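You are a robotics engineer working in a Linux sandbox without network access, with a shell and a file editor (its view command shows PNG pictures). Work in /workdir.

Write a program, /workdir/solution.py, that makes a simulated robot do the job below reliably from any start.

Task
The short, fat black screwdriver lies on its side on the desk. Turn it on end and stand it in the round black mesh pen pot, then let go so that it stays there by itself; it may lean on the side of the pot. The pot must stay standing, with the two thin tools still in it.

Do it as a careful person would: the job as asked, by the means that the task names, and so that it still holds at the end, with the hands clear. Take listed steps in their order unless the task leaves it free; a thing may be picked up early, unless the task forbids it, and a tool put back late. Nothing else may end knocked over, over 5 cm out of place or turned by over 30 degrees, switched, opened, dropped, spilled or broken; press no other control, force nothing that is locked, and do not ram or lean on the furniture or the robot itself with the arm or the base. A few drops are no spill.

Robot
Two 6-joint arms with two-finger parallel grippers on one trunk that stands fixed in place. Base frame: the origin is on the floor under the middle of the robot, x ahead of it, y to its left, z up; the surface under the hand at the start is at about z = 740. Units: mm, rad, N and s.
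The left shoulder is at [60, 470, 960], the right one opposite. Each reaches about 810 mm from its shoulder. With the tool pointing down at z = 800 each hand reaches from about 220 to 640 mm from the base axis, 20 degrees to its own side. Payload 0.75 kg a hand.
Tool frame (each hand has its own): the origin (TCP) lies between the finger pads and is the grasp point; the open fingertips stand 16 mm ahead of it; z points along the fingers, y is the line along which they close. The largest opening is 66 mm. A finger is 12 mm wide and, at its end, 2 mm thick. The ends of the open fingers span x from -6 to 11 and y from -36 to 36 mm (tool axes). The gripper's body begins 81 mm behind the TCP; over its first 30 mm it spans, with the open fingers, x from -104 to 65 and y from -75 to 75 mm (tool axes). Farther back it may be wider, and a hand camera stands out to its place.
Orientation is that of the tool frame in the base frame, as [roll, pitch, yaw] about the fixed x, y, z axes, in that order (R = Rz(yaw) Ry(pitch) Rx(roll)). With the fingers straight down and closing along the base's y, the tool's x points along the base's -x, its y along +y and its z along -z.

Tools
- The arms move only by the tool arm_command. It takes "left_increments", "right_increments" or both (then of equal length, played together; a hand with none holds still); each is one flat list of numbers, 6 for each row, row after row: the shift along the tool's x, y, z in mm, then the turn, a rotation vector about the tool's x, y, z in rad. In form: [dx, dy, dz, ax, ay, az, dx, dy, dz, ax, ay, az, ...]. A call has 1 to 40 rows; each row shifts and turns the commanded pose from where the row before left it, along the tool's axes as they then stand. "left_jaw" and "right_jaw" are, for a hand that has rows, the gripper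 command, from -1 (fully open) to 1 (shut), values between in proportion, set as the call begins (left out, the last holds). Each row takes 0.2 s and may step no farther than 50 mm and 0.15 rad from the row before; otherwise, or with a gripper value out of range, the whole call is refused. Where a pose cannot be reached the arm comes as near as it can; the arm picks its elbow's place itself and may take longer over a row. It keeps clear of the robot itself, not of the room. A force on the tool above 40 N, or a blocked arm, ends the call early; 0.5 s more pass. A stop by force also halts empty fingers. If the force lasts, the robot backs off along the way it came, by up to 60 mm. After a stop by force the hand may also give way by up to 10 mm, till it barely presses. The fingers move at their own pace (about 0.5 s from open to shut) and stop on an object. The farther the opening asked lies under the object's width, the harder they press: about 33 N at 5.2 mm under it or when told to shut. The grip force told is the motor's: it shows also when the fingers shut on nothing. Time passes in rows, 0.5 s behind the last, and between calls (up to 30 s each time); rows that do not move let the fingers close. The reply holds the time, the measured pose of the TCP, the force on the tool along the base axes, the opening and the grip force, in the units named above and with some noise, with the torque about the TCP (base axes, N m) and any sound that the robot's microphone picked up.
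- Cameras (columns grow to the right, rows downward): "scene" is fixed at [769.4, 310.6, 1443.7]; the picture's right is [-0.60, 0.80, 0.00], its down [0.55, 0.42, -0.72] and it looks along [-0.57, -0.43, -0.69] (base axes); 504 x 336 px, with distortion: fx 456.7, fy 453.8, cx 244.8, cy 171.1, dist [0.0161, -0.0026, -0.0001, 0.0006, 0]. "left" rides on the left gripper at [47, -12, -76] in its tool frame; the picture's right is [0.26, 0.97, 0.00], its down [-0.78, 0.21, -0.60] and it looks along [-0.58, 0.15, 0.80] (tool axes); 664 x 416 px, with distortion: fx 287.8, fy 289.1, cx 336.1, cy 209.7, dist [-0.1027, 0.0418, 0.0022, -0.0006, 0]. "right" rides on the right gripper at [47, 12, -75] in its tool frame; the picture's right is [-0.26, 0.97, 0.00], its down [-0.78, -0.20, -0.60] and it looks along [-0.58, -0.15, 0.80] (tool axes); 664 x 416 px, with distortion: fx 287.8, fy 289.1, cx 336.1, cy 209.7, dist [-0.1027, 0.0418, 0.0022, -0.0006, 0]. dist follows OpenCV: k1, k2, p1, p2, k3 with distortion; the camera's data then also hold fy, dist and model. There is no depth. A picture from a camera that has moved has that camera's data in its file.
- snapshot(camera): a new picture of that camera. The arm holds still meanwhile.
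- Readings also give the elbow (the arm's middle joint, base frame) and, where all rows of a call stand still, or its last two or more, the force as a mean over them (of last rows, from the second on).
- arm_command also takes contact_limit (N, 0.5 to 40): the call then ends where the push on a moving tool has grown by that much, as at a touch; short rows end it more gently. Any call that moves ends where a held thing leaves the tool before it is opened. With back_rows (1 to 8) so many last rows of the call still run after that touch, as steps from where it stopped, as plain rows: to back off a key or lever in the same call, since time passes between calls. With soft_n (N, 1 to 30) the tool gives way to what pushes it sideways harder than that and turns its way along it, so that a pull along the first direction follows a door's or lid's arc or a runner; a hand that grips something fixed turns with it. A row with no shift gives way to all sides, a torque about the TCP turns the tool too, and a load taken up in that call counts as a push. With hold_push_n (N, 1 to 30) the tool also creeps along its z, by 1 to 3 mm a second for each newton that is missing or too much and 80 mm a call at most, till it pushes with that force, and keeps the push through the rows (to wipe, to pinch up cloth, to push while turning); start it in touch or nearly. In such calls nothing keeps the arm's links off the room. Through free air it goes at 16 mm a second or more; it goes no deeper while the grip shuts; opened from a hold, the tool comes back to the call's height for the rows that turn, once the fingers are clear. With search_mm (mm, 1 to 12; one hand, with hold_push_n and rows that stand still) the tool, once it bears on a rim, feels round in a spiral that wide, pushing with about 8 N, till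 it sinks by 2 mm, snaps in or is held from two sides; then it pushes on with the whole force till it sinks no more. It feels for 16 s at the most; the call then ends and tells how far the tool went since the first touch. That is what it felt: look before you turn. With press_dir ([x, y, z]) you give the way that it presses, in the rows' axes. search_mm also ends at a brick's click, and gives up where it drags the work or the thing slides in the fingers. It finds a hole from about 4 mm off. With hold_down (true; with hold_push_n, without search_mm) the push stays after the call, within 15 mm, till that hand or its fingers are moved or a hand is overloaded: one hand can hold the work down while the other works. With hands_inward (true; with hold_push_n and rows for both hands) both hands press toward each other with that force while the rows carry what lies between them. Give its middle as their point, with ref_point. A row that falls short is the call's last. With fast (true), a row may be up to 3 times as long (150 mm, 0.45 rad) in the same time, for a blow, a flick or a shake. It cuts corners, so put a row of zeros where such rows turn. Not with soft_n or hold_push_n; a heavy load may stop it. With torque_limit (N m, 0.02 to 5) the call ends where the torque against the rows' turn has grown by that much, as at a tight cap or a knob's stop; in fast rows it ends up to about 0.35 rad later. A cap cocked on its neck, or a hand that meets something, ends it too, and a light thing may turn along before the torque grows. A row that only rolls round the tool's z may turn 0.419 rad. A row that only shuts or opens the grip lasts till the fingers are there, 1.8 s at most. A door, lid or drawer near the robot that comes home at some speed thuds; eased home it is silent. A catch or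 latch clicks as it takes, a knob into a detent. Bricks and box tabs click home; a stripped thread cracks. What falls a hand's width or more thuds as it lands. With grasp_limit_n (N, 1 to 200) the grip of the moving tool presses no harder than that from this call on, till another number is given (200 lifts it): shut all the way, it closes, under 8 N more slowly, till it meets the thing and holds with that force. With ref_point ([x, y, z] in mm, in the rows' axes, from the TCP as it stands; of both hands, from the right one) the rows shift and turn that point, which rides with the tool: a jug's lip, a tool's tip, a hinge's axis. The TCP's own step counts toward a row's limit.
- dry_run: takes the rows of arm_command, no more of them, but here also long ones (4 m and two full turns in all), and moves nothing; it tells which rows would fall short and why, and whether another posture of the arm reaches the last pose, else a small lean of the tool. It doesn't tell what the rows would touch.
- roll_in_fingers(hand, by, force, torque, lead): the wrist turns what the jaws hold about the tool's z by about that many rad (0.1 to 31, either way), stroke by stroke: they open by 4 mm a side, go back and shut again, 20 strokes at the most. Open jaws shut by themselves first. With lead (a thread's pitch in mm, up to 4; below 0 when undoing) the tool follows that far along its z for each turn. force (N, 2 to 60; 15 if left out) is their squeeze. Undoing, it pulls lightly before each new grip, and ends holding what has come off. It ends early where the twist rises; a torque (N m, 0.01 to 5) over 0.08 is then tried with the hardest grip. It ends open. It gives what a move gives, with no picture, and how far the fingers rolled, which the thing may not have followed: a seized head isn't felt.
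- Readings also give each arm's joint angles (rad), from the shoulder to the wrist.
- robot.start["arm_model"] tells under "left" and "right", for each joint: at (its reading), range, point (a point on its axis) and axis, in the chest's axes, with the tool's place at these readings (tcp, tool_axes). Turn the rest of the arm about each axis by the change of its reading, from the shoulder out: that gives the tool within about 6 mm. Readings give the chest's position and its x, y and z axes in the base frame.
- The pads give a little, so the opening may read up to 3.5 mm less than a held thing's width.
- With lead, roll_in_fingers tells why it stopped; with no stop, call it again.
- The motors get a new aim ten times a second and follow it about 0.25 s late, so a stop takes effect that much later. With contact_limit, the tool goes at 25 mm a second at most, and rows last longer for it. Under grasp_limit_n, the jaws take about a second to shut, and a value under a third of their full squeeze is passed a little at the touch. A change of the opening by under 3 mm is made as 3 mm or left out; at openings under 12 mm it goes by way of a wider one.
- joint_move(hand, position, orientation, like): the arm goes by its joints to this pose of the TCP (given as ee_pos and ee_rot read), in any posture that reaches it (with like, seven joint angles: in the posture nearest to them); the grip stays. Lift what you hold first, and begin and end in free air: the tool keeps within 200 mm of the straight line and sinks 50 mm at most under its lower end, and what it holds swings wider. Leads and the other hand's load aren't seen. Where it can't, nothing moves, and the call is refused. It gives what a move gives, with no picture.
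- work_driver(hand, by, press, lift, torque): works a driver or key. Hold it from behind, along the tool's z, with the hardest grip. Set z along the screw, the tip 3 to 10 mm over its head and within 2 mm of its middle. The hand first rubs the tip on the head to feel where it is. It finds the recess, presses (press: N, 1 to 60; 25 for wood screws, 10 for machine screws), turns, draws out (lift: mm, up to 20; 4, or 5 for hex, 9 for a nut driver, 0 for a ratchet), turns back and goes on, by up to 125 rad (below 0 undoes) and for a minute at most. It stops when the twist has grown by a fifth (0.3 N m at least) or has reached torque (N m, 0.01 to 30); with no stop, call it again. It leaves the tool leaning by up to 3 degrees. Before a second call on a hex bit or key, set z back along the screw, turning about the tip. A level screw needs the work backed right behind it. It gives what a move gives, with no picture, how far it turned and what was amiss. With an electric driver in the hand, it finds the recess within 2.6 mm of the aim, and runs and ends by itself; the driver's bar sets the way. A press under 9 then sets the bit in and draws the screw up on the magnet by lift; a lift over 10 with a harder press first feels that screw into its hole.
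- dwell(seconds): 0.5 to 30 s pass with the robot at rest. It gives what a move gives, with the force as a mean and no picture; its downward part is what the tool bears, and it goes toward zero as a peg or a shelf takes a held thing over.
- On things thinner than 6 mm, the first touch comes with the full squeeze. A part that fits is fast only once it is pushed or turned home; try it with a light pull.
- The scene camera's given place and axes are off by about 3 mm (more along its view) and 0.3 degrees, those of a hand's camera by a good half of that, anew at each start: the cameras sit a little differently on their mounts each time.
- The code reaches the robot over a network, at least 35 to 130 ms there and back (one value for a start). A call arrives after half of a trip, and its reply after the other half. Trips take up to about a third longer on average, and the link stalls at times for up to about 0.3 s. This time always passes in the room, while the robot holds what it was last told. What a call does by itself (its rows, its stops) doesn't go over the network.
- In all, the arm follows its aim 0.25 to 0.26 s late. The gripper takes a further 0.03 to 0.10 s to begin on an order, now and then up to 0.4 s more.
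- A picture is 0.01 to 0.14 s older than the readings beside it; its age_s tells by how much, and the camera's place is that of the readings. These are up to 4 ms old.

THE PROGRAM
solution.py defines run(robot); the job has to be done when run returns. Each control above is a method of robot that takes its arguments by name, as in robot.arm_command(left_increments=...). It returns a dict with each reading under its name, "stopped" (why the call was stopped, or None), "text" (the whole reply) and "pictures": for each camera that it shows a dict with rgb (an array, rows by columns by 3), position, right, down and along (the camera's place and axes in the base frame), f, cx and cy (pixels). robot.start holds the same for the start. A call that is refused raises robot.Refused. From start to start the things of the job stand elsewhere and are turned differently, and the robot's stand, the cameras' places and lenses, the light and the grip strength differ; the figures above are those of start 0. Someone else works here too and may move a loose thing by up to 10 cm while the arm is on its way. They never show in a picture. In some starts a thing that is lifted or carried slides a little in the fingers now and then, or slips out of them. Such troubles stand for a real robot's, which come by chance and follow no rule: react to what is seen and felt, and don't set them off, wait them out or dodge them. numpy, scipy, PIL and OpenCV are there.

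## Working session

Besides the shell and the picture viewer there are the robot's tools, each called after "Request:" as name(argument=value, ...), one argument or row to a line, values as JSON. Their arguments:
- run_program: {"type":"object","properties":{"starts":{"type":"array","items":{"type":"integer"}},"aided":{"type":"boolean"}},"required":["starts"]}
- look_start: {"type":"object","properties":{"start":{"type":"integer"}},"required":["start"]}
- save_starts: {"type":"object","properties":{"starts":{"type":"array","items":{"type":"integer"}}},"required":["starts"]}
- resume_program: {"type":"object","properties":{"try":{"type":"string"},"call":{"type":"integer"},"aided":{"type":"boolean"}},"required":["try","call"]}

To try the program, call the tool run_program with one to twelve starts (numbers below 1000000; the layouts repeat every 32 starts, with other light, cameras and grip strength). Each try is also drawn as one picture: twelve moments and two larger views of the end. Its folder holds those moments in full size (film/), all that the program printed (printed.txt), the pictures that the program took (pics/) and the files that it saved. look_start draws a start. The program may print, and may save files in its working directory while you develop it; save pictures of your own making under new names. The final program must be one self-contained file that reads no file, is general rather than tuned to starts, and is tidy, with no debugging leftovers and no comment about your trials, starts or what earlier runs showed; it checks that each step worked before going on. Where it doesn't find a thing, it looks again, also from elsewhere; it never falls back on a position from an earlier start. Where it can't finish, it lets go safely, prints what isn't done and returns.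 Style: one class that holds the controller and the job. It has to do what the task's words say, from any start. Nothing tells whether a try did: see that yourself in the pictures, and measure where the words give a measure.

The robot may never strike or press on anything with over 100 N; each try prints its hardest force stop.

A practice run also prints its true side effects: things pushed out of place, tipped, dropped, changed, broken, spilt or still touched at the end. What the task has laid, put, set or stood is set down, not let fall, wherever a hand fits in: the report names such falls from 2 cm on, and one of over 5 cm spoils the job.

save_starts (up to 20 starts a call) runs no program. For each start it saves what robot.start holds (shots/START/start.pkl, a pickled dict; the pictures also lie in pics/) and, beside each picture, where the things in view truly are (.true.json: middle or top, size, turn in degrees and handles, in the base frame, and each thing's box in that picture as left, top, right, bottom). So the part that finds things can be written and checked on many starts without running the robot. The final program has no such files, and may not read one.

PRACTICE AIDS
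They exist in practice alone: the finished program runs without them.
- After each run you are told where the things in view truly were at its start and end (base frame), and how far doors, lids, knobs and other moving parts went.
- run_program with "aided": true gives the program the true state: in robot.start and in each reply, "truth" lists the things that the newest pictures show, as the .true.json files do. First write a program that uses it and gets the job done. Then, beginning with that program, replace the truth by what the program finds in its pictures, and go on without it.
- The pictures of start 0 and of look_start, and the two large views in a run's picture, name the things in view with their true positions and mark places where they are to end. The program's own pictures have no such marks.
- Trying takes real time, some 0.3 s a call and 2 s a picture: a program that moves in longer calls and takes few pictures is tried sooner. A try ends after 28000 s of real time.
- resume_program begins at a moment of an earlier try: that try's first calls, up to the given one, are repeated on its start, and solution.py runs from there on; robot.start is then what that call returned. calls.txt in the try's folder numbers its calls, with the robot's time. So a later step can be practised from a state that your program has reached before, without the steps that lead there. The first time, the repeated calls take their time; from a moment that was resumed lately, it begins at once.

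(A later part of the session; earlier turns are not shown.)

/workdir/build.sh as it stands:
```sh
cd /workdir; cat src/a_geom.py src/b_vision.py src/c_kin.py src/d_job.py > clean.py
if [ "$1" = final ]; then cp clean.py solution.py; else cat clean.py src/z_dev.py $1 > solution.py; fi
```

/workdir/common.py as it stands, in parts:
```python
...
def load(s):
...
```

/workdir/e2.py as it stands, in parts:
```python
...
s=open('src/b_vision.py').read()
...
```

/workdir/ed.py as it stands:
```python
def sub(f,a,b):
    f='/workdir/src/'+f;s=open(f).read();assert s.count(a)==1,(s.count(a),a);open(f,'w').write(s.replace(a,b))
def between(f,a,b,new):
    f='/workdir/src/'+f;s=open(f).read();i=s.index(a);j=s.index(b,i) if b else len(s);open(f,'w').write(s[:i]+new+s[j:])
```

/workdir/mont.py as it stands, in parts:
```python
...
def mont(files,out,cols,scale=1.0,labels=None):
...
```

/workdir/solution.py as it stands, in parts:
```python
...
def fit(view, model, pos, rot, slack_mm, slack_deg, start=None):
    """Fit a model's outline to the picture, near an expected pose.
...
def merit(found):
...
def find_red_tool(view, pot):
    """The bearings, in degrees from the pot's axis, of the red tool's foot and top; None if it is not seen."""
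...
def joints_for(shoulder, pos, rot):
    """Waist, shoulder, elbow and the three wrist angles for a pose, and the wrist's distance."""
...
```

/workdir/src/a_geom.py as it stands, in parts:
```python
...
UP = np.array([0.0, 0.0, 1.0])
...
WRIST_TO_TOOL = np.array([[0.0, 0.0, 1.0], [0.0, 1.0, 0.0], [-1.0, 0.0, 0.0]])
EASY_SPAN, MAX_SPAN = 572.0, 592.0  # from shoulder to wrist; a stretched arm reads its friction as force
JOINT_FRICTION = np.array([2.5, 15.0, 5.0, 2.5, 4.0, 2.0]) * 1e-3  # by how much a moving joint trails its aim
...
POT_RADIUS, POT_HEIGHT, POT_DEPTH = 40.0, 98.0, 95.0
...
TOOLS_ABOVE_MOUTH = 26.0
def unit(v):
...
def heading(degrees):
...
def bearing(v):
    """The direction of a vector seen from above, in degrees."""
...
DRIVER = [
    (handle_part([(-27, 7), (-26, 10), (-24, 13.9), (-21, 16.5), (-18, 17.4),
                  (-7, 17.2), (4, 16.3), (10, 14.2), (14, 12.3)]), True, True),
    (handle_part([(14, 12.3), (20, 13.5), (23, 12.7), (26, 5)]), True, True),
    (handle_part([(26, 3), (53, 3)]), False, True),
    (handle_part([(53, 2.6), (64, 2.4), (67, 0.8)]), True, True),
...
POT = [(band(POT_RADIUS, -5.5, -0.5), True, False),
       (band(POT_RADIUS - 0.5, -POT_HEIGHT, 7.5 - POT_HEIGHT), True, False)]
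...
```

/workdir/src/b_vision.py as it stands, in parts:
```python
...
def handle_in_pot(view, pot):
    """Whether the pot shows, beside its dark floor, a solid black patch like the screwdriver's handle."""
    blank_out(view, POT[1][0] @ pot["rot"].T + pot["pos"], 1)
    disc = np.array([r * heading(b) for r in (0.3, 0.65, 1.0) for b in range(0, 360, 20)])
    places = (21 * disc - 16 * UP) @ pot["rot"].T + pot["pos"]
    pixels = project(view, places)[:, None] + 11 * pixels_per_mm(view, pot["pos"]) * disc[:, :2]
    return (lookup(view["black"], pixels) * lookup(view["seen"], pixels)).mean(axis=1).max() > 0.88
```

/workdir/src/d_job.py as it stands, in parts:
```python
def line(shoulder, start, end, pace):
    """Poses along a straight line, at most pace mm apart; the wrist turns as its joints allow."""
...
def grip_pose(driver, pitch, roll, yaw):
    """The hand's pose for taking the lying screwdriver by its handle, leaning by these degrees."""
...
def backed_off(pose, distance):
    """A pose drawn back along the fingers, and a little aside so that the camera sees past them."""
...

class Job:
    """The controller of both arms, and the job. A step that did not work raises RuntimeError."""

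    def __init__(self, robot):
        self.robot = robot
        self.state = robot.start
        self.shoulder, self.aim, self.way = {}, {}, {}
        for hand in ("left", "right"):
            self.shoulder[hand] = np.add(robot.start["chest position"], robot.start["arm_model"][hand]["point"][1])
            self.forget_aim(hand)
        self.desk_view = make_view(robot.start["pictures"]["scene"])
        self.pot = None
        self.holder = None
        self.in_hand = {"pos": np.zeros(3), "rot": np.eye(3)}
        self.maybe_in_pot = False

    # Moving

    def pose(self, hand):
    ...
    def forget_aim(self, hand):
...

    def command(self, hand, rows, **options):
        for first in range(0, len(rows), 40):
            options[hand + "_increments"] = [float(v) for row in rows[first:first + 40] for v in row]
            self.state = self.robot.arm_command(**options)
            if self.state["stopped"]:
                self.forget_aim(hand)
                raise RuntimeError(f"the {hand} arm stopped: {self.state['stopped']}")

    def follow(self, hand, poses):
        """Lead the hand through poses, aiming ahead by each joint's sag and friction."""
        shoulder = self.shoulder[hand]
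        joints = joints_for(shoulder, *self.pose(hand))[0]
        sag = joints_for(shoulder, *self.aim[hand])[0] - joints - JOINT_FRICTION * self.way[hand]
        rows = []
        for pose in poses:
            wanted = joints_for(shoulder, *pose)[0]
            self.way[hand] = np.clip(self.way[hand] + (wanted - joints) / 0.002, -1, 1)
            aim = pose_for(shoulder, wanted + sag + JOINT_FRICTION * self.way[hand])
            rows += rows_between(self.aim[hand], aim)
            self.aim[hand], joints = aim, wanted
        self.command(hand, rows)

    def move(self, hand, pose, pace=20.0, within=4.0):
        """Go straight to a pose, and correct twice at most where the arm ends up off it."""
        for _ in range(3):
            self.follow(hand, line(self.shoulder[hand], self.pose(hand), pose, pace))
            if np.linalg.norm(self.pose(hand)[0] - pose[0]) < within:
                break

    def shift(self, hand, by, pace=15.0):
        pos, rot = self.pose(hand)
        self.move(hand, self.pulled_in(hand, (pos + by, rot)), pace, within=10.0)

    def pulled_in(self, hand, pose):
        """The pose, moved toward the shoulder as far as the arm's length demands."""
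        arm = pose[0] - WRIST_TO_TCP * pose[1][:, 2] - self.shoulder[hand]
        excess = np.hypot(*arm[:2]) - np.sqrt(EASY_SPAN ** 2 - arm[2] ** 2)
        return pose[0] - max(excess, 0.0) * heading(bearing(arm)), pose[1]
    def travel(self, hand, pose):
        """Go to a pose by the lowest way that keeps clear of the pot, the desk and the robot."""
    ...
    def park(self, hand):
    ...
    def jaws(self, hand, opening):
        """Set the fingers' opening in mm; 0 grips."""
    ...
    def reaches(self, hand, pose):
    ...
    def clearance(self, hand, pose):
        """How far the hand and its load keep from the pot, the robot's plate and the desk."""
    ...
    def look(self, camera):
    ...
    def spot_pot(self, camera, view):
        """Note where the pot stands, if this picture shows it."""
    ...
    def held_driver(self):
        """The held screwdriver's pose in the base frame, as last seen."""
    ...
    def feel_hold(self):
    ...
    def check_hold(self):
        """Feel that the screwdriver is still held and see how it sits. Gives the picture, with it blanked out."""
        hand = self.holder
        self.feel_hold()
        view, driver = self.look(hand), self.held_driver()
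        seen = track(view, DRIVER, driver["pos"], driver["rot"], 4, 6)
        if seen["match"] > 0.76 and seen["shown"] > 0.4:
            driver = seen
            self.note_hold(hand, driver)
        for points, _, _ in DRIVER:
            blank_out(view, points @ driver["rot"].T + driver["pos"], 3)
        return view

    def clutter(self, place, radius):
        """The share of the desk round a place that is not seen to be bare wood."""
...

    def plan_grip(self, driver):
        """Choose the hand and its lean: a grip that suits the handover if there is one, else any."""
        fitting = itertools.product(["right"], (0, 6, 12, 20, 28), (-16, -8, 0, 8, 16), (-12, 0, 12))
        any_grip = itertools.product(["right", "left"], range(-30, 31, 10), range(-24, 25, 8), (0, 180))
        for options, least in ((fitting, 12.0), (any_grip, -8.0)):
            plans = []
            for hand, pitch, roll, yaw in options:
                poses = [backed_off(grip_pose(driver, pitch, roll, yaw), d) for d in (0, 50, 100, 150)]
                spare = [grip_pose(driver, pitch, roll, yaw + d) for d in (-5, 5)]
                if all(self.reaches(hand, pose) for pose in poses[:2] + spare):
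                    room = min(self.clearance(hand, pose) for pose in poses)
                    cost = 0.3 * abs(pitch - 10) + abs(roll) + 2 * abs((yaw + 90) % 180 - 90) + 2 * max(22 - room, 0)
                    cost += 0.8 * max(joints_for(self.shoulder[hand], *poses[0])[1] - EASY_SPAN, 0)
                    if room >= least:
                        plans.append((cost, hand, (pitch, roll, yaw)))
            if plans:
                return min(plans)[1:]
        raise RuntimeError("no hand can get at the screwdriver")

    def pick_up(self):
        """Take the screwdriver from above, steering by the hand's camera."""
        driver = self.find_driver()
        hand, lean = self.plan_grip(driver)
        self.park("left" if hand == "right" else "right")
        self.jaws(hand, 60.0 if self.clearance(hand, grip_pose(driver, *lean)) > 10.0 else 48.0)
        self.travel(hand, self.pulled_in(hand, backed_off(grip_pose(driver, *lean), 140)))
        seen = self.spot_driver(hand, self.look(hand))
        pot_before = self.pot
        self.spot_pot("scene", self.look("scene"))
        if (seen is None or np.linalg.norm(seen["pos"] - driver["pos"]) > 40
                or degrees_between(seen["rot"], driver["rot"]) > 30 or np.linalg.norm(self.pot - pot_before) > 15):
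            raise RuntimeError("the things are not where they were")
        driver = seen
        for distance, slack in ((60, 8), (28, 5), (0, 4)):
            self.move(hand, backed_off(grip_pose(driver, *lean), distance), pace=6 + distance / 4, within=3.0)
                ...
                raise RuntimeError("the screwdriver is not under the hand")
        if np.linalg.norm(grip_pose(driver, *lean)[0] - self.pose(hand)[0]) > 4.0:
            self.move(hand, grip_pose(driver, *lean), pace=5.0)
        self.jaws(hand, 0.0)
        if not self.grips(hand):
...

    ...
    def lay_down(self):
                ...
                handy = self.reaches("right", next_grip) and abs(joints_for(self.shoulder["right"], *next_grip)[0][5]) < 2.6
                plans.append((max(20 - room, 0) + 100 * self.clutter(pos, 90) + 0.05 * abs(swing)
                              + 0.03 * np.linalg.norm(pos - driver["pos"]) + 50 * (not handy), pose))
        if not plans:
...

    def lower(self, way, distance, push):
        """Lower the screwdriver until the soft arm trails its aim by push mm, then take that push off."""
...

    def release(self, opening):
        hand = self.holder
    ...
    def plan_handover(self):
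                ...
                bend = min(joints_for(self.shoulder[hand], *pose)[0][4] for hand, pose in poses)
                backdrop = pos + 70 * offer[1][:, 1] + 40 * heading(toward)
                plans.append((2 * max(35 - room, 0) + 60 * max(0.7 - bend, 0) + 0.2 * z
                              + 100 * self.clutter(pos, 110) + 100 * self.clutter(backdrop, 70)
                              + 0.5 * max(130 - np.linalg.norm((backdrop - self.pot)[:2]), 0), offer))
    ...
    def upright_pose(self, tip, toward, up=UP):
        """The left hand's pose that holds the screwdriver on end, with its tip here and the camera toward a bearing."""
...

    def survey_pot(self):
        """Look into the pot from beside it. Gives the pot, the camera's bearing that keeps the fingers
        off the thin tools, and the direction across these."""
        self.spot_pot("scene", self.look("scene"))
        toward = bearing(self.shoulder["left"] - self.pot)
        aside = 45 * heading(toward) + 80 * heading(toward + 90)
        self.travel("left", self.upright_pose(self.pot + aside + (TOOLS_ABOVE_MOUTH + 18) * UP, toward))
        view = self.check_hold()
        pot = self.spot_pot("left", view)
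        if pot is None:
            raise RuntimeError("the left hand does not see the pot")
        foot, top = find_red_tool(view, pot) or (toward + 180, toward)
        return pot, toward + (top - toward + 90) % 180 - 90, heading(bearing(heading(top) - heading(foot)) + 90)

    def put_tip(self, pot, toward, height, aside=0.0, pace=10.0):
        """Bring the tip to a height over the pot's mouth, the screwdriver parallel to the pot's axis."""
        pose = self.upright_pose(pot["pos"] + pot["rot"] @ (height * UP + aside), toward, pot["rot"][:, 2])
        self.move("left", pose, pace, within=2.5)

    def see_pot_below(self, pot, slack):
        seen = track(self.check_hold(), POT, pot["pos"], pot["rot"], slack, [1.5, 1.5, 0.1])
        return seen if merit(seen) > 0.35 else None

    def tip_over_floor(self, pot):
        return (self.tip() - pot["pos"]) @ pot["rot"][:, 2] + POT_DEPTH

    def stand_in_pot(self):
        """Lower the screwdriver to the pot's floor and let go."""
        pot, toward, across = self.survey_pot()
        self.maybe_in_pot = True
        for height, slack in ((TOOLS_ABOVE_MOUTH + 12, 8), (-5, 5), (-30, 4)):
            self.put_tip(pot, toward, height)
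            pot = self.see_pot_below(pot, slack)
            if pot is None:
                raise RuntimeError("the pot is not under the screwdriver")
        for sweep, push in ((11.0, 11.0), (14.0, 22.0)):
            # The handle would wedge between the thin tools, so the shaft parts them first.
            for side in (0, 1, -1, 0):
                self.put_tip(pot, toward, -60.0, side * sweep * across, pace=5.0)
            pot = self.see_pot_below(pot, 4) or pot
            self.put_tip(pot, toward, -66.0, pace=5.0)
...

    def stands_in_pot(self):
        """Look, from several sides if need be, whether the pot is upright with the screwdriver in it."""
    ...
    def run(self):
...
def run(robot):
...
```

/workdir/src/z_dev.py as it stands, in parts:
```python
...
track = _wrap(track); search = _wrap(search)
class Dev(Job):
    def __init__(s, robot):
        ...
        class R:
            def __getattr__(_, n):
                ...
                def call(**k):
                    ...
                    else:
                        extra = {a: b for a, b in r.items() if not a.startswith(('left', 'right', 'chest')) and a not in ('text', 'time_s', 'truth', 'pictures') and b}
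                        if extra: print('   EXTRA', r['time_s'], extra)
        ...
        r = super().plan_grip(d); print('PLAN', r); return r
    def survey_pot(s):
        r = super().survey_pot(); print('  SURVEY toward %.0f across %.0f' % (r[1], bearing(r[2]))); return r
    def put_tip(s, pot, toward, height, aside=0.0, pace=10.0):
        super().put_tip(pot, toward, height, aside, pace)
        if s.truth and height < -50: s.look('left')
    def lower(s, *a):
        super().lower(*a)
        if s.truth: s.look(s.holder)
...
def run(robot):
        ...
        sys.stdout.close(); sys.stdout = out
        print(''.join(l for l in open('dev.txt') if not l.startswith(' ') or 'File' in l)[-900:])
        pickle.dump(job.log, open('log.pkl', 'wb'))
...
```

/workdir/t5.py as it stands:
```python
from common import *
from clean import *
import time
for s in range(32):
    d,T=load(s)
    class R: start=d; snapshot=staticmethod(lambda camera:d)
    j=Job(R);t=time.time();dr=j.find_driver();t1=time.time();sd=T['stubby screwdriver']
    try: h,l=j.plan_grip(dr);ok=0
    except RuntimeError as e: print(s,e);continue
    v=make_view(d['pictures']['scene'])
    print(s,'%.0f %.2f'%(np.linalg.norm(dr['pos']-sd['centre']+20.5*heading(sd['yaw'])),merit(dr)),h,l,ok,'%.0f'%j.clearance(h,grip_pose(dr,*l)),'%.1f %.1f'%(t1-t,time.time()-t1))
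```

```bash
cd /workdir && cat > e4.py <<'E'
from ed import *
sub('a_geom.py','EASY_SPAN, MAX_SPAN = 572.0, 592.0','EASY_SPAN, MAX_SPAN = 555.0, 592.0')
between('d_job.py','    def command(self','    def follow(self','''    def span(self, hand, pose):
        return joints_for(self.shoulder[hand], *pose)[1]

    def command(self, hand, rows, **options):
        for first in range(0, len(rows), 40):
            options[hand + "_increments"] = [float(v) for row in rows[first:first + 40] for v in row]
            self.state = self.robot.arm_command(**options)
            if self.state["stopped"]:
                self.forget_aim(hand)
                raise RuntimeError(f"the {hand} arm {self.state['stopped']}")

''')
between('d_job.py','    def move(self','    def shift(self','''    def move(self, hand, pose, pace=20.0, within=4.0):
        """Go straight to a pose, and correct where the arm ends up off it, unless it is blocked."""
        for attempt in range(8):
            before = self.pose(hand)
            try:
                self.follow(hand, line(self.shoulder[hand], before, pose, pace))
            except RuntimeError:
                if "force" not in self.state["stopped"] or self.span(hand, self.pose(hand)) < EASY_SPAN:
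                    raise
            pos = self.pose(hand)[0]
            if (np.linalg.norm(pos - pose[0]) < within or np.linalg.norm(pos - before[0]) < 1.0
                    or (attempt >= 2 and not self.state["stopped"])):
                break

''')
sub('d_job.py','''        seen = track(view, DRIVER, driver["pos"], driver["rot"], 4, 6)
        if seen["match"] > 0.76 and seen["shown"] > 0.4:
            driver = seen
''','''        unmoved = fit(view, DRIVER, driver["pos"], driver["rot"], 0.3, 0.5)
        moved = track(view, DRIVER, driver["pos"], driver["rot"], 4, 6)
        if merit(moved) > max(0.45, merit(unmoved) + 0.1):
            driver = moved
''')
between('d_job.py','    def plan_grip(self','    def pick_up(self','''    def plan_grip(self, driver):
        """Choose the hand and its lean. A grip that does not suit the handover costs laying it down again."""
        fitting = itertools.product([0], ["right"], (0, 6, 12, 20, 28), (-16, -8, 0, 8, 16), (-12, 0, 12))
        others = itertools.product([60], ["right", "left"], range(-36, 37, 12), range(-24, 25, 8), (0, 180))
        plans = []
        for cost, hand, pitch, roll, yaw in itertools.chain(fitting, others):
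            poses = [backed_off(grip_pose(driver, pitch, roll, yaw), d) for d in (0, 50, 100, 150)]
            spare = [grip_pose(driver, pitch, roll, yaw + d) for d in (-5, 5)]
            if all(self.reaches(hand, pose) for pose in poses[:2] + spare):
                room = min(self.clearance(hand, pose) for pose in poses)
                stretch = max(self.span(hand, poses[0]) - EASY_SPAN + 5, 0)
                cost += 0.3 * abs(pitch - 10) + abs(roll) + 2 * abs((yaw + 90) % 180 - 90)
                cost += 2 * max(22 - room, 0) + 4 * max(12 - room, 0) + 0.3 * stretch + 0.03 * stretch ** 2
                if room > -8.0:
                    plans.append((cost, hand, (pitch, roll, yaw)))
        if not plans:
            raise RuntimeError("no hand can get at the screwdriver")
        return min(plans)[1:]

''')
sub('d_job.py','self.jaws(hand, 60.0 if self.clearance','self.jaws(hand, 60.0 - abs(lean[1]) / 2 if self.clearance')
sub('d_job.py','self.pose(hand)[0]) > 4.0:\n            self.move(hand, grip_pose','self.pose(hand)[0]) > 5.0:\n            self.move(hand, grip_pose')
sub('d_job.py','''                backdrop = pos +''','''                stretch = max(self.span(*pose) for pose in poses) - EASY_SPAN + 20
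                backdrop = pos +''')
sub('d_job.py','60 * max(0.7 - bend, 0) + 0.2 * z\n','60 * max(0.7 - bend, 0) + max(stretch, 0) + 0.2 * z\n')
sub('d_job.py','''                plans.append((max(20 - room, 0) + 100 * self.clutter(pos, 90) + 0.05 * abs(swing)
''','''                stretch = max(self.span(hand, pose), self.span("right", next_grip)) - EASY_SPAN + 10
                plans.append((max(20 - room, 0) + max(stretch, 0) + 100 * self.clutter(pos, 90) + 0.05 * abs(swing)
''')
between('d_job.py','    def survey_pot(self):','    def stands_in_pot(self):','''    def survey_pot(self):
        """Look into the pot from beside it. Gives the pot and the best lane past the thin tools."""
        self.spot_pot("scene", self.look("scene"))
        toward = bearing(self.shoulder["left"] - self.pot)
        aside = 45 * heading(toward) + 80 * heading(toward + 90)
        self.travel("left", self.upright_pose(self.pot + aside + (TOOLS_ABOVE_MOUTH + 18) * UP, toward))
        view = self.check_hold()
        pot = self.spot_pot("left", view)
        if pot is None:
            raise RuntimeError("the left hand does not see the pot")
        red_tool = find_red_tool(view, pot)
        lanes = [lane for lane in (free_lanes(*red_tool) if red_tool and self.jams != 1 else [])
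                 if all(self.reaches("left", self.lane_pose(pot, lane, height)) for height in (0, 140))]
        middle = {"foot": -POT_DEPTH * UP, "up": UP, "toward": toward}
        return pot, min(lanes, key=lambda lane: self.span("left", self.lane_pose(pot, lane, 0)), default=middle)

    def lane_pose(self, pot, lane, height):
        """The left hand's pose that has the screwdriver in a lane, its tip at a height over the pot's floor."""
        tip = pot["pos"] + pot["rot"] @ (lane["foot"] + height * lane["up"])
        return self.upright_pose(tip, lane["toward"], pot["rot"] @ lane["up"])

    def tip_over_floor(self, pot):
        return (self.tip() - pot["pos"]) @ pot["rot"][:, 2] + POT_DEPTH

    def stand_in_pot(self):
        """Lower the screwdriver to the pot's floor, steering by the hand's camera, and let go."""
        pot, lane = self.survey_pot()
        self.maybe_in_pot = True
        for height, slack in ((POT_DEPTH + TOOLS_ABOVE_MOUTH + 12, 8), (POT_DEPTH - 5, 5), (POT_DEPTH - 30, 4)):
            self.move("left", self.lane_pose(pot, lane, height), pace=10.0, within=2.5)
            pot = track(self.check_hold(), POT, pot["pos"], pot["rot"], slack, [1.5, 1.5, 0.1])
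            if merit(pot) < 0.35:
                raise RuntimeError("the pot is not under the screwdriver")
        self.move("left", self.lane_pose(pot, lane, 40.0), pace=6.0, within=2.5)
        self.lower(-pot["rot"] @ lane["up"], 60.0, 12.0)
        # Wedged on the thin tools in every lane, it settles the last bit by its own weight.
        if self.tip_over_floor(pot) > (14.0 if self.jams < 2 else 38.0):
            self.jams += 1
            raise RuntimeError("the screwdriver does not reach the pot's floor")
        self.release(self.state["left_width"] + 8.0)

''')
sub('d_job.py','''class Job:''','''def free_lanes(foot, top):
    """The two lines, in the pot's frame, along which the screwdriver gets past the thin tools.

    foot and top are the bearings of one tool's ends; the other leans the opposite way. Where they
    cross, the handle would wedge, so each lane runs between them to just beside one tool's foot.
    """
    along = unit(heading(foot) - heading(top) + 1e-6 * heading(foot))
    beside = heading(bearing(along) + np.copysign(90, np.sin(np.radians(top - foot))))
    tip, butt = 22 * along + 2 * beside, 12.5 * along + 11 * beside
    return [{"foot": side * tip - POT_DEPTH * UP, "up": unit(side * (butt - tip) + POT_DEPTH * UP),
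             "toward": bearing(-side * (butt + 4 * along))} for side in (1, -1)]


class Job:''')
sub('d_job.py','''        self.maybe_in_pot = False

''','''        self.maybe_in_pot = False
        self.jams = 0

''')
between('z_dev.py','    def survey_pot(s):','    def tip_over_floor','''    def survey_pot(s):
        r = super().survey_pot(); print('  SURVEY', r[1]['foot'], r[1]['up']*95, '%.0f' % r[1]['toward'], 'span %.0f' % s.span('left', s.lane_pose(*r, 0))); return r
    def lower(s, *a):
        if s.truth: s.look(s.holder)
        super().lower(*a)
        if s.truth: s.look(s.holder)
''')
sub('z_dev.py',"not in ('text', 'time_s',","not in ('text', 'stops so far', 'stopped', 'time_s',")
sub('z_dev.py',"print(''.join(l for l in open('dev.txt')","print(''.join((l[:110].rstrip()+'\\n') for l in open('dev.txt')")
E
python3 e4.py && cat > exp4.py <<'E'
def _main(job):
    job.spot_pot('scene', job.desk_view); job.park('right'); job.stands_in_pot(); job.run()
E
sh build.sh && python3 t5.py | cut -c1-60 | paste - - ; sh build.sh exp4.py; python3 -c "
import solution as s
print(s.free_lanes(247,105))"
```

```text
0 5 0.99 right (12, 0, 0) 0 24 0.8 0.2	1 5 0.98 right (12, 0, 0) 0 24 0.6 0.2
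2 5 1.00 right (0, 0, 0) 0 12 0.6 0.2	3 3 0.98 right (0, -16, 0) 0 22 0.8 0.2
4 5 0.99 right (6, 0, 0) 0 25 1.3 0.1	5 13 1.00 right (12, 0, 0) 0 24 1.0 0.2
6 3 0.93 right (12, 0, 0) 0 24 0.7 0.2	7 5 1.00 right (12, 0, 0) 0 24 0.7 0.2
8 6 0.98 right (0, 8, 0) 0 24 0.7 0.2	9 8 0.97 right (12, 0, 0) 0 24 0.9 0.2
10 4 1.00 right (12, 0, 0) 0 24 0.6 0.2	11 4 0.88 right (12, -24, 0) 0 19 1.0 0.1
12 7 0.98 right (12, 0, 0) 0 24 0.6 0.2	13 1 1.00 right (20, 8, 0) 0 22 0.6 0.2
14 5 0.98 right (12, -8, 0) 0 22 0.7 0.2	15 3 0.98 right (12, 0, 0) 0 24 0.8 0.2
16 3 1.00 right (12, 0, 0) 0 24 0.6 0.2	17 3 0.98 right (12, 0, 0) 0 24 0.8 0.2
18 6 0.99 right (12, -8, 0) 0 11 0.6 0.2	19 3 0.96 right (12, 0, 0) 0 24 0.7 0.1
20 7 0.93 right (0, 0, 0) 0 21 1.4 0.2	21 7 0.97 right (12, 8, 0) 0 22 1.1 0.1
22 5 1.00 right (12, -8, 0) 0 22 0.8 0.2	23 6 0.98 right (12, 0, 0) 0 24 0.7 0.2
24 3 0.95 right (6, 0, 0) 0 25 0.5 0.2	25 2 1.00 right (12, 8, 0) 0 22 0.6 0.1
26 5 0.98 right (6, 0, 0) 0 25 0.6 0.2	27 4 1.00 right (12, 0, 0) 0 24 1.0 0.2
28 8 1.00 right (0, 16, 0) 0 22 0.5 0.2	29 2 1.00 right (6, 0, 0) 0 24 0.8 0.2
30 3 0.99 right (12, -8, 0) 0 22 1.0 0.2	31 8 0.98 right (12, 0, 0) 0 24 1.7 0.2
[{'foot': array([ -3.5, -21.8, -95. ]), 'up': array([-0.1,  0.1,  1. ]), 'toward': np.float64(52.309922609765636)}, {'foot': array([  3.5,  21.8, -95. ]), 'up': array([ 0.1, -0.1,  1. ]), 'toward': np.float64(-127.69007739023439)}]
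```

Request:
run_program(
  starts=[4,10,13,14],
  aided=true,
)

```text
start 4: the program ran to its end; ended at 156 s after 136 calls; force stops 0; side effects: none; picture: runs/011_start4/film.png
truly, at the start (base frame, mm): stubby screwdriver middle [309.0, -212.0, 756.0], turned -109.0 degrees; pen pot middle [430.0, 50.0, 789.0], turned 90.0 degrees; fibreglass brush middle [419.0, 59.0, 803.0], turned 90.0 degrees; pin vice middle [441.0, 42.0, 803.0], turned 90.0 degrees; axle punch middle [622.0, 54.0, 746.0], turned 117.0 degrees; brass wheel gauge middle [629.0, -8.0, 745.0], turned 78.0 degrees; black tool tray middle [650.0, 24.0, 749.0], turned 95.0 degrees; tweezer arm middle [672.0, 23.0, 747.0], turned to 0.0 degrees (shut 0.0, open 5.0); steel tweezers middle [677.0, 26.0, 747.0], turned 99.0 degrees
truly, at the end (base frame, mm): stubby screwdriver middle [411.0, 43.0, 791.0], turned -14.0 degrees; pen pot middle [422.0, 53.0, 789.0], turned 87.0 degrees; spray bottle middle [390.0, 625.0, 875.0], turned -180.0 degrees; fibreglass brush middle [414.0, 64.0, 802.0], turned 91.0 degrees; lid middle [590.0, -450.0, 813.0], turned 90.0 degrees; pin vice middle [432.0, 40.0, 804.0], turned 107.0 degrees; glue bottle cap middle [560.0, -550.0, 820.0], turned 90.0 degrees; tin of grey paint middle [590.0, -450.0, 775.0], turned 90.0 degrees; glue bottle middle [560.0, -550.0, 783.0], turned 90.0 degrees
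truly, parts that move: tweezer arm turns from 0 (shut) to 5 (open) degrees: 0 at the start, 0 to 0 on the way, 0 at the end; spray bottle trigger turns from 0 (shut) to 20 (open) degrees: -0 at the start, -0 to -0 on the way, -0 at the end; right catch of the spares tub turns from 0 (shut) to 90 (open) degrees: -0 at the start, -0 to -0 on the way, -0 at the end; left catch of the spares tub turns from 0 (shut) to 90 (open) degrees: -0 at the start, -0 to -0 on the way, -0 at the end
BLOB 0.36
BLOB 0.36
BLOB 0.40
PLAN ('right', (6, 0, 0))
Setback: the screwdriver is not under the hand
PLAN ('right', (6, -8, 0))
Setback: the right arm stopped in row 9 (right hand): the held thing left the tool; the commanded pose is now
PLAN ('right', (12, 0, 0))
Setback: the right arm stopped in row 5 (right hand): the held thing left the tool; the commanded pose is now
PLAN ('right', (12, 0, 0))
GAP 0.4 [417.0, 41.0, 794.0]
BLOB 0.96
Done: the screwdriver stands in the pot.

start 10: the program ran to its end; ended at 99 s after 79 calls; force stops 0; side effects: none; picture: runs/011_start10/film.png
truly, at the start (base frame, mm): stubby screwdriver middle [315.0, -78.0, 756.0], turned 148.0 degrees; pen pot middle [380.0, 100.0, 789.0], turned 90.0 degrees; fibreglass brush middle [369.0, 109.0, 803.0], turned 90.0 degrees; pin vice middle [391.0, 92.0, 803.0], turned 90.0 degrees; axle punch middle [572.0, 104.0, 746.0], turned 117.0 degrees; brass wheel gauge middle [579.0, 42.0, 745.0], turned 78.0 degrees; black tool tray middle [600.0, 74.0, 749.0], turned 95.0 degrees; tweezer arm middle [622.0, 73.0, 747.0], turned to 0.0 degrees (shut 0.0, open 5.0); steel tweezers middle [627.0, 76.0, 747.0], turned 99.0 degrees; jeweller's screwdriver middle [576.0, -84.0, 746.0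], turned 93.0 degrees; track tester middle [665.0, 400.0, 756.0], turned 90.0 degrees
truly, at the end (base frame, mm): stubby screwdriver middle [362.0, 85.0, 790.0], turned -54.0 degrees; pen pot middle [373.0, 99.0, 789.0], turned 83.0 degrees; fibreglass brush middle [367.0, 110.0, 802.0], turned 71.0 degrees; lid middle [540.0, -400.0, 813.0], turned 90.0 degrees; pin vice middle [383.0, 88.0, 803.0], turned 57.0 degrees; glue bottle cap middle [510.0, -500.0, 820.0], turned 90.0 degrees; tin of grey paint middle [540.0, -400.0, 775.0], turned 90.0 degrees; glue bottle middle [510.0, -500.0, 783.0], turned 90.0 degrees; spray bottle middle [340.0, 675.0, 875.0], turned -180.0 degrees; degreaser bottle cap middle [370.0, -700.0, 872.0], turned 102.0 degrees; bottle of degreaser middle [370.0, -700.0, 808.0], turned 102.0 degrees
truly, parts that move: tweezer arm turns from 0 (shut) to 5 (open) degrees: 0 at the start, 0 to 0 on the way, 0 at the end
BLOB 0.41
BLOB 0.38
BLOB 0.41
PLAN ('right', (12, 0, 0))
GAP 5.2 [368.0, 92.0, 805.0]
BLOB 0.96
Done: the screwdriver stands in the pot.

start 13: the program ran to its end; ended at 118 s after 85 calls; force stops 0; side effects: none; picture: runs/011_start13/film.png
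truly, at the start (base frame, mm): stubby screwdriver middle [323.0, -12.0, 756.0], turned -120.0 degrees; pen pot middle [430.0, 100.0, 789.0], turned 90.0 degrees; fibreglass brush middle [419.0, 108.0, 803.0], turned 90.0 degrees; pin vice middle [441.0, 92.0, 803.0], turned 90.0 degrees
truly, at the end (base frame, mm): stubby screwdriver middle [409.0, 88.0, 790.0], turned -107.0 degrees; pen pot middle [423.0, 102.0, 789.0], turned 86.0 degrees; fibreglass brush middle [418.0, 114.0, 803.0], turned 96.0 degrees; pin vice middle [441.0, 90.0, 805.0], turned 107.0 degrees; lid middle [590.0, -400.0, 813.0], turned 90.0 degrees; glue bottle cap middle [560.0, -500.0, 820.0], turned 90.0 degrees; tin of grey paint middle [590.0, -400.0, 775.0], turned 90.0 degrees; glue bottle middle [560.0, -500.0, 783.0], turned 90.0 degrees; degreaser bottle cap middle [420.0, -700.0, 872.0], turned 102.0 degrees
truly, parts that move: tweezer arm turns from 0 (shut) to 5 (open) degrees: 0 at the start, 0 to 0 on the way, 0 at the end; right catch of the spares tub turns from 0 (shut) to 90 (open) degrees: -0 at the start, -0 to -0 on the way, -0 at the end
BLOB 0.35
BLOB 0.36
BLOB 0.36
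PLAN ('right', (20, 8, 0))
GAP 3.2 [414.0, 87.0, 799.0]
BLOB 0.99
Done: the screwdriver stands in the pot.

start 14: the program ran to its end; ended at 113 s after 88 calls; force stops 0; side effects: none; picture: runs/011_start14/film.png
truly, at the start (base frame, mm): stubby screwdriver middle [322.0, 37.0, 756.0], turned -111.0 degrees; pen pot middle [430.0, 150.0, 789.0], turned 90.0 degrees; fibreglass brush middle [419.0, 158.0, 803.0], turned 90.0 degrees; pin vice middle [441.0, 142.0, 803.0], turned 90.0 degrees; axle punch middle [622.0, 154.0, 746.0], turned 117.0 degrees
truly, at the end (base frame, mm): stubby screwdriver middle [422.0, 151.0, 780.0], turned -124.0 degrees; pen pot middle [424.0, 153.0, 789.0], turned 85.0 degrees; fibreglass brush middle [410.0, 168.0, 804.0], turned 165.0 degrees; pin vice middle [441.0, 140.0, 805.0], turned 56.0 degrees; glue bottle cap middle [560.0, -450.0, 820.0], turned 90.0 degrees; lid middle [590.0, -350.0, 813.0], turned 90.0 degrees; degreaser bottle cap middle [420.0, -650.0, 872.0], turned 102.0 degrees; glue bottle middle [560.0, -450.0, 783.0], turned 90.0 degrees; tin of grey paint middle [590.0, -350.0, 775.0], turned 90.0 degrees; bottle of degreaser middle [420.0, -650.0, 808.0], turned 102.0 degrees
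truly, parts that move: tweezer arm turns from 0 (shut) to 5 (open) degrees: 0 at the start, 0 to 0 on the way, 0 at the end; right catch of the spares tub turns from 0 (shut) to 90 (open) degrees: -0 at the start, -0 to -0 on the way, -0 at the end
BLOB 0.37
BLOB 0.42
BLOB 0.40
PLAN ('right', (12, -8, 0))
GAP -1.7 [421.0, 141.0, 791.0]
BLOB 0.72
BLOB 0.48
BLOB 0.92
Done: the screwdriver stands in the pot.
```

```bash
cd /workdir && for s in 10 13 14; do echo == $s; ./lg 11 $s | sed -n '/jaws left 0.0/,/GAP/p' | grep -E "TRUE.*\] \[|SURVEY|lower|GAP|hold left|stand_in" | cut -c1-105 | sed 's/ w [0-9.]*$//; s/lower l t[0-9.]* 1/L/'; done; python3 - <<'E'
from vis import *
ims=[]
for st in (10,14):
    L=pickle.load(open(f'runs/011_start{st}/log.pkl','rb'))
    L=[(c,s) for c,s in L if c=='left']
    for c,s in (L[-4:] if st==10 else L[-4:]):
        ims.append(np.ascontiguousarray(np.array(s['pictures'][c]['rgb'],np.uint8)[:290,190:520,::-1]))
mont([np.uint8(255*(i/255.)**.7) for i in ims],'pics/m.png',4,1.35)
E
```

```text
== 10
 hold left [7.3 -0.8 17.2] [15.1 0.1 74.9]
 #18 track check_hold left[16] drv [304 -25.6 904.7] az -67 el -69 m 0.78 s 0.66 d [1.4 -2.2 0.2]
 hold left [7 -2.5 18] [16.5 0.4 73.5]
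 #20 track check_hold left[18] drv [286 83.2 953.9] az 155 el -89 m 0.89 s 0.64 d [-0.8 1.2 2.9]
 hold left [7.6 -2.3 14.8] [17.1 0.2 72.9]
 SURVEY [-4.9 -21.6 -95] [-7.6 10.5 94.1] 49 span 465
 [19] TRUE drv [-24 -3 930] tilt 92 pot [380 100] 0 [-11 9 803] [11 -8 803]
 #22 track check_hold left[19] drv [352.7 96.2 947] az -32 el -81 m 0.79 s 0.65 d [0.3 0.3 -0.2]
 #23 track stand_in_pot left[19] pot [378.1 101.6 838.6] az 139 el 89 m 0.91 s 0.22 d [0.9 6.9 -4.7]
 [20] TRUE drv [-17 0 881] tilt 92 pot [380 100] 0 [-11 9 803] [11 -8 803]
 #24 track check_hold left[20] drv [359.7 98.9 897.5] az -50 el -81 m 0.80 s 0.65 d [0 0.1 0]
 #25 track stand_in_pot left[20] pot [376.9 100.4 838] az 161 el 89 m 0.94 s 0.34 d [-1.2 -1.2 -0.7]
 [21] TRUE drv [-16 -4 860] tilt 92 pot [380 100] 0 [-11 9 803] [11 -8 803]
 #26 track check_hold left[21] drv [361.3 94.6 876.6] az -52 el -81 m 0.88 s 0.66 d [0.6 0.8 -0]
 #27 track stand_in_pot left[21] pot [376.6 99.6 837.2] az 158 el 89 m 0.92 s 0.37 d [-0.3 -0.8 -0.8]
 [22] TRUE drv [-14 -6 835] tilt 92 pot [380 100] 0 [-11 9 803] [11 -8 803]
 L [361.5 88.4 861] err [-0.2 -0.4 0.5] 0.1 F [2.2 -1.4 5.4]
 L [362.1 88 857.4] err [0.1 -0.4 0.4] 0.2 F [4.1 -2.4 5.3]
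 L [362.5 87.4 853.4] err [0.2 -0.6 0] 0.2 F [3.0 -1.2 5.3]
 L [362.1 87.9 848.7] err [-0.6 0.4 -0.7] 0.3 F [-5.9 5.8 1.1]
 L [362 87.8 844.6] err [-1.1 0.8 -0.3] 0.5 F [-3.6 2.8 4.8]
 L [364.1 86.6 840.9] err [0.6 0.1 0.1] 0.3 F [1.3 0.7 5.4]
 L [364.6 86.1 837] err [0.7 0.1 0.1] 0.3 F [1.2 -1.1 5.3]
 L [363.9 84.9 834.9] err [-0.3 -0.7 1.9] 0.5 F [-0.1 1.5 8.0]
 L [364.6 85.4 832.1] err [0.2 0.1 1.2] 0.2 F [-6.3 7.6 7.0]
 L [365.3 85.1 832] err [0.6 0.1 3.9] 0.3 F [-7.4 8.9 12.0]
 L [366.4 83.9 831.7] err [1.7 -1.1 3.8] 0.5 F [-11.7 13.8 14.0]
 L [366.8 82.8 831.5] err [2.1 -2.1 4.1] 1.0 F [-3.6 6.7 16.9]
 L [363 86.6 831.4] err [-3.2 3 -7.1] 1.1 F [-7.5 8.8 -2.0]
 [23] TRUE drv [-10 -8 805] tilt 91 pot [378 100] 0 [-7 9 801] [12 -8 803]
GAP 5.2 [368.0 92.0 805.0]
== 13
 hold left [3.5 0.5 20.4] [15.1 -0.7 74.9]
 #18 track check_hold left[16] drv [332.6 -52.1 891.2] az -108 el -63 m 0.78 s 0.68 d [1.8 -2.3 -1.8]
 hold left [1.8 -0.5 23.3] [17.2 2.1 72.7]
 #20 track check_hold left[18] drv [341.2 75.8 948.6] az 159 el -88 m 0.71 s 0.68 d [0.6 0.3 0.3]
 SURVEY [-4.9 -21.6 -95] [-7.6 10.5 94.1] 49 span 502
 [19] TRUE drv [-24 7 917] tilt 88 pot [430 100] 0 [-11 8 803] [11 -8 803]
 #22 track check_hold left[19] drv [407 107.2 937.4] az -68 el -83 m 0.63 s 0.69 d [0.7 -1.5 -0.2]
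 hold left [1.3 1.1 23.9] [18.1 1.9 71.8]
 #23 track stand_in_pot left[19] pot [425.8 98.3 843.9] az 46 el 85 m 0.90 s 0.44 d [6.1 -7.9 11.8]
 [20] TRUE drv [-21 -5 886] tilt 88 pot [430 100] 0 [-11 8 803] [11 -8 803]
 #24 track check_hold left[20] drv [411.3 96.3 907.6] az -76 el -82 m 0.57 s 0.69 d [-0.3 0.3 -0.1]
 #25 track stand_in_pot left[20] pot [428.6 99.3 844] az 51 el 85 m 0.92 s 0.35 d [2.8 1 0]
 [21] TRUE drv [-18 -6 861] tilt 89 pot [430 100] 0 [-11 8 803] [11 -8 803]
 #26 track check_hold left[21] drv [414.7 94.4 882.1] az -78 el -83 m 0.74 s 0.71 d [-0.1 -0.2 -0.5]
 #27 track stand_in_pot left[21] pot [430.5 100.1 843.1] az 54 el 85 m 0.88 s 0.42 d [1.9 0.9 -0.9]
 [22] TRUE drv [-16 -9 834] tilt 89 pot [430 100] 0 [-11 8 803] [11 -8 803]
 L [421.5 100.7 873.8] err [0.3 0.3 -0.1] 0.1 F [4.1 -2.9 4.7]
 L [420.2 99.3 869] err [-1.1 -0.3 -0.9] 0.1 F [-3.7 4.0 2.9]
 L [419.4 98.8 863.7] err [-2 0.1 -1.4] 0.6 F [-15.1 11.7 1.6]
 L [422 97.3 860.6] err [0.4 -0.4 0.7] 0.1 F [-15.0 12.3 0.9]
 L [423.8 97.1 857.5] err [2.1 -0 0.9] 0.8 F [4.9 -2.7 4.3]
 L [419.7 97 853.2] err [-2.1 0.4 -0.3] 0.6 F [-16.1 12.6 -0.3]
 L [423 95 849.8] err [1.1 -0.8 0.4] 0.4 F [-10.7 9.2 1.8]
 L [422.1 94.3 845.9] err [0.1 -0.8 0.2] 0.8 F [4.6 -3.3 5.6]
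 L [421.6 94.5 844.2] err [-0.5 0.1 2.4] 0.5 F [-9.6 7.7 4.3]
 L [423.4 93.5 843.8] err [1.3 -0.6 3.6] 0.3 F [-15.0 10.5 6.2]
 L [423.8 93.3 843.5] err [1.7 -0.7 3.9] 0.6 F [1.5 0.3 13.0]
 L [423.9 92.9 843.3] err [1.8 -1 4] 0.5 F [4.7 -1.7 15.9]
 L [421.4 96.1 842.3] err [-2.4 2.2 -6.4] 0.8 F [-8.2 6.1 -1.8]
 [23] TRUE drv [-14 -12 799] tilt 88 pot [428 99] 0 [-5 11 802] [12 -9 803]
GAP 3.2 [414.0 87.0 799.0]
== 14
 hold left [6.9 -0.4 17] [15.3 -0.4 74.7]
 #18 track check_hold left[16] drv [281.6 -113.7 851.3] az -68 el -58 m 0.92 s 0.66 d [1 0.2 -0.1]
 #20 track check_hold left[18] drv [339 114.7 947.6] az -54 el -88 m 0.79 s 0.65 d [0.2 -0.7 -0.5]
 SURVEY [-4.9 -21.6 -95] [-7.6 10.5 94.1] 49 span 463
 [19] TRUE drv [-29 -6 935] tilt 94 pot [430 150] 0 [-11 8 803] [11 -8 803]
 #22 track check_hold left[19] drv [402 144.6 952.2] az -45 el -80 m 0.76 s 0.65 d [-1.6 -0 -0.9]
 hold left [6 -1.3 17.9] [13.7 -0.7 76.2]
 #23 track stand_in_pot left[19] pot [434.6 155.3 841.2] az 174 el 87 m 0.91 s 0.22 d [5.2 11 -7.7]
 [20] TRUE drv [-17 1 884] tilt 94 pot [430 150] 0 [-11 8 803] [11 -8 803]
 #24 track check_hold left[20] drv [412.6 151.6 901.5] az -47 el -80 m 0.90 s 0.66 d [0.2 0.3 -0.2]
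 #25 track stand_in_pot left[20] pot [432 153.3 838.9] az -169 el 87 m 0.92 s 0.41 d [-2.6 -2 -2.3]
 [21] TRUE drv [-15 -3 857] tilt 93 pot [430 150] 0 [-11 8 803] [11 -8 803]
 #26 track check_hold left[21] drv [414.5 146.7 874.1] az -40 el -80 m 0.86 s 0.66 d [0.1 0.3 -0]
 #27 track stand_in_pot left[21] pot [430.5 151.5 838.7] az -172 el 87 m 0.89 s 0.46 d [-1.4 -1.8 -0.1]
 [22] TRUE drv [-13 -7 832] tilt 93 pot [430 150] 0 [-11 8 803] [11 -8 803]
 L [414.1 141.1 865.2] err [-0.2 -0.5 1.1] 0.1 F [1.7 -0.6 5.7]
 L [414.2 141 860.8] err [-0.5 -0.3 -0.4] 0.0 F [1.0 -0.3 5.4]
 L [414.6 140.6 856.4] err [-0.6 -0.2 -0.5] 0.3 F [-1.1 0.8 5.3]
 L [416.4 139.4 853.8] err [0.6 -1 1.3] 0.5 F [2.3 -2.8 5.2]
 L [415.5 140.6 848.7] err [-0.7 0.5 -0.9] 0.2 F [-8.2 4.5 1.9]
 L [416.6 140.2 845.1] err [-0.2 0.6 0.2] 0.4 F [-13.6 9.1 3.2]
 L [418.6 138.6 841.8] err [1.3 -0.6 0.6] 0.3 F [1.7 -2.9 6.0]
 L [418 138.6 839.2] err [0.3 -0.2 1.6] 0.4 F [1.9 -2.3 6.8]
 L [417.4 139.1 834.4] err [-0.7 0.6 -0.8] 0.3 F [-9.2 7.2 4.3]
 L [418.2 138.3 831.6] err [-0.5 0.2 1] 0.1 F [-13.0 10.4 5.8]
 L [420 137.5 830.4] err [1 -0.3 2.7] 0.3 F [-11.9 9.9 8.3]
 L [421.3 136.6 828.3] err [2.1 -1 2.1] 0.6 F [-5.7 7.0 10.3]
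 L [421.5 136.3 828] err [2 -1.1 4.1] 0.7 F [-2.2 4.5 14.9]
 L [421.1 136.4 827.7] err [1.5 -0.9 4.1] 0.7 F [0.5 2.1 17.2]
 L [417.6 138.7 827.7] err [-2.5 1.5 -7.6] 0.9 F [-0.7 1.2 -1.9]
 [23] TRUE drv [-9 -10 791] tilt 92 pot [430 151] 0 [-11 10 803] [15 -7 803]
GAP -1.7 [421.0 141.0 791.0]
```

View /workdir/pics/m.png

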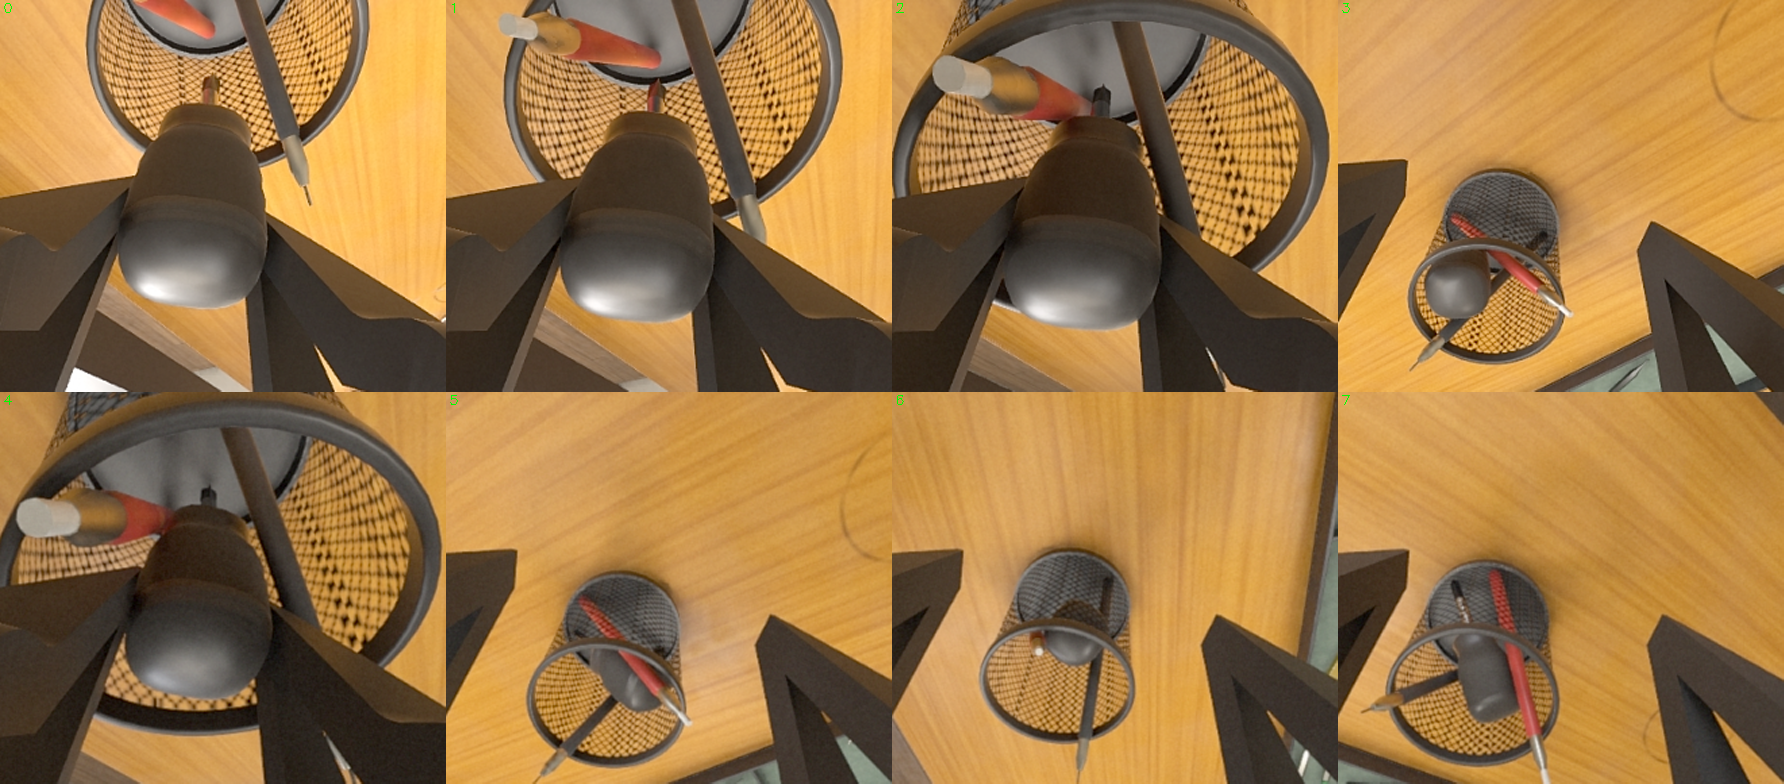

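```bash
cd /workdir && cp src/d_job.py d_job_lanes.bak && cat > e5.py <<'E'
from ed import *
between('d_job.py','def free_lanes','class Job:','')
between('d_job.py','    def lower(self','    def release(self','''    def lower(self, way, distance, push, twist=0.0):
        """Lower the screwdriver until the soft arm trails its aim by push mm, then take that push off.

        While something holds it up, each step also turns it by twist degrees about the way.
        """
        hand, step = self.holder, 4.0
        pos, rot = self.pose(hand)
        middle = self.held_driver()["pos"]
        sent = gone = turned = 0.0
        while gone < distance and sent - gone < push:
            if sent - gone > 2.5 and abs(turned) < 70:
                turned += twist
            spin = Rotation.from_rotvec(-np.radians(turned) * way).as_matrix()
            goal = middle + (gone + step) * way + spin @ (pos - middle), spin @ rot
            self.follow(hand, line(self.shoulder[hand], self.pose(hand), goal, 8.0))
            sent, gone = sent + step, (self.held_driver()["pos"] - middle) @ way
            self.feel_hold()
        pos, rot = self.pose(hand)
        self.follow(hand, [(pos - max(sent - gone - 7.0, 1.0) * way, rot)])

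''')
between('d_job.py','        red_tool = find_red_tool(view, pot)','    def stands_in_pot(self):','''        foot, top = find_red_tool(view, pot) or (toward + 140, toward)
        spin = np.copysign(1.0, np.sin(np.radians(foot - top)))
        return pot, toward + (top + 20 * spin - toward + 90) % 180 - 90 - 30 * spin, spin

    def tip_over_floor(self, pot):
        return (self.tip() - pot["pos"]) @ pot["rot"][:, 2] + POT_DEPTH

    def stand_in_pot(self):
        """Lower the screwdriver down the pot's axis, steering by the hand's camera, and let go on the floor."""
        pot, toward, spin = self.survey_pot()
        self.maybe_in_pot = True
        for height, slack in ((TOOLS_ABOVE_MOUTH + 12, 8), (-5, 5), (-30, 4), (-66, None)):
            up = pot["rot"][:, 2]
            self.move("left", self.upright_pose(pot["pos"] + height * up, toward, up), pace=8.0, within=2.5)
            if slack is not None:
                pot = track(self.check_hold(), POT, pot["pos"], pot["rot"], slack, [1.5, 1.5, 0.1])
                if merit(pot) < 0.35:
                    raise RuntimeError("the pot is not under the screwdriver")
        # The handle wedges between the crossed tools; turning it rolls them aside.
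        self.lower(-up, 50.0, 16.0, 10.0 * spin)
        if self.tip_over_floor(pot) > (10.0 if self.jams < 1 else 32.0):
            self.jams += 1
            raise RuntimeError("the screwdriver does not reach the pot's floor")
        self.release(self.state["left_width"] + 9.0)

''')
sub('d_job.py','''Gives the pot and the best lane past the thin tools."""''','''

        Gives the pot, the camera's bearing that keeps the fingers off the thin tools,
        and the sense of turning that rolls their tops toward their feet.
        """''')
sub('d_job.py','beside it. \n','beside it.\n')
sub('b_vision.py','.max() > 0.88','.max() > 0.7')
sub('z_dev.py',"r[1]['foot'], r[1]['up']*95, '%.0f' % r[1]['toward'], 'span %.0f' % s.span('left', s.lane_pose(*r, 0))","r[1:]")
E
python3 e5.py && sh build.sh && python3 -c "import solution"
```

```text
(no output)
```

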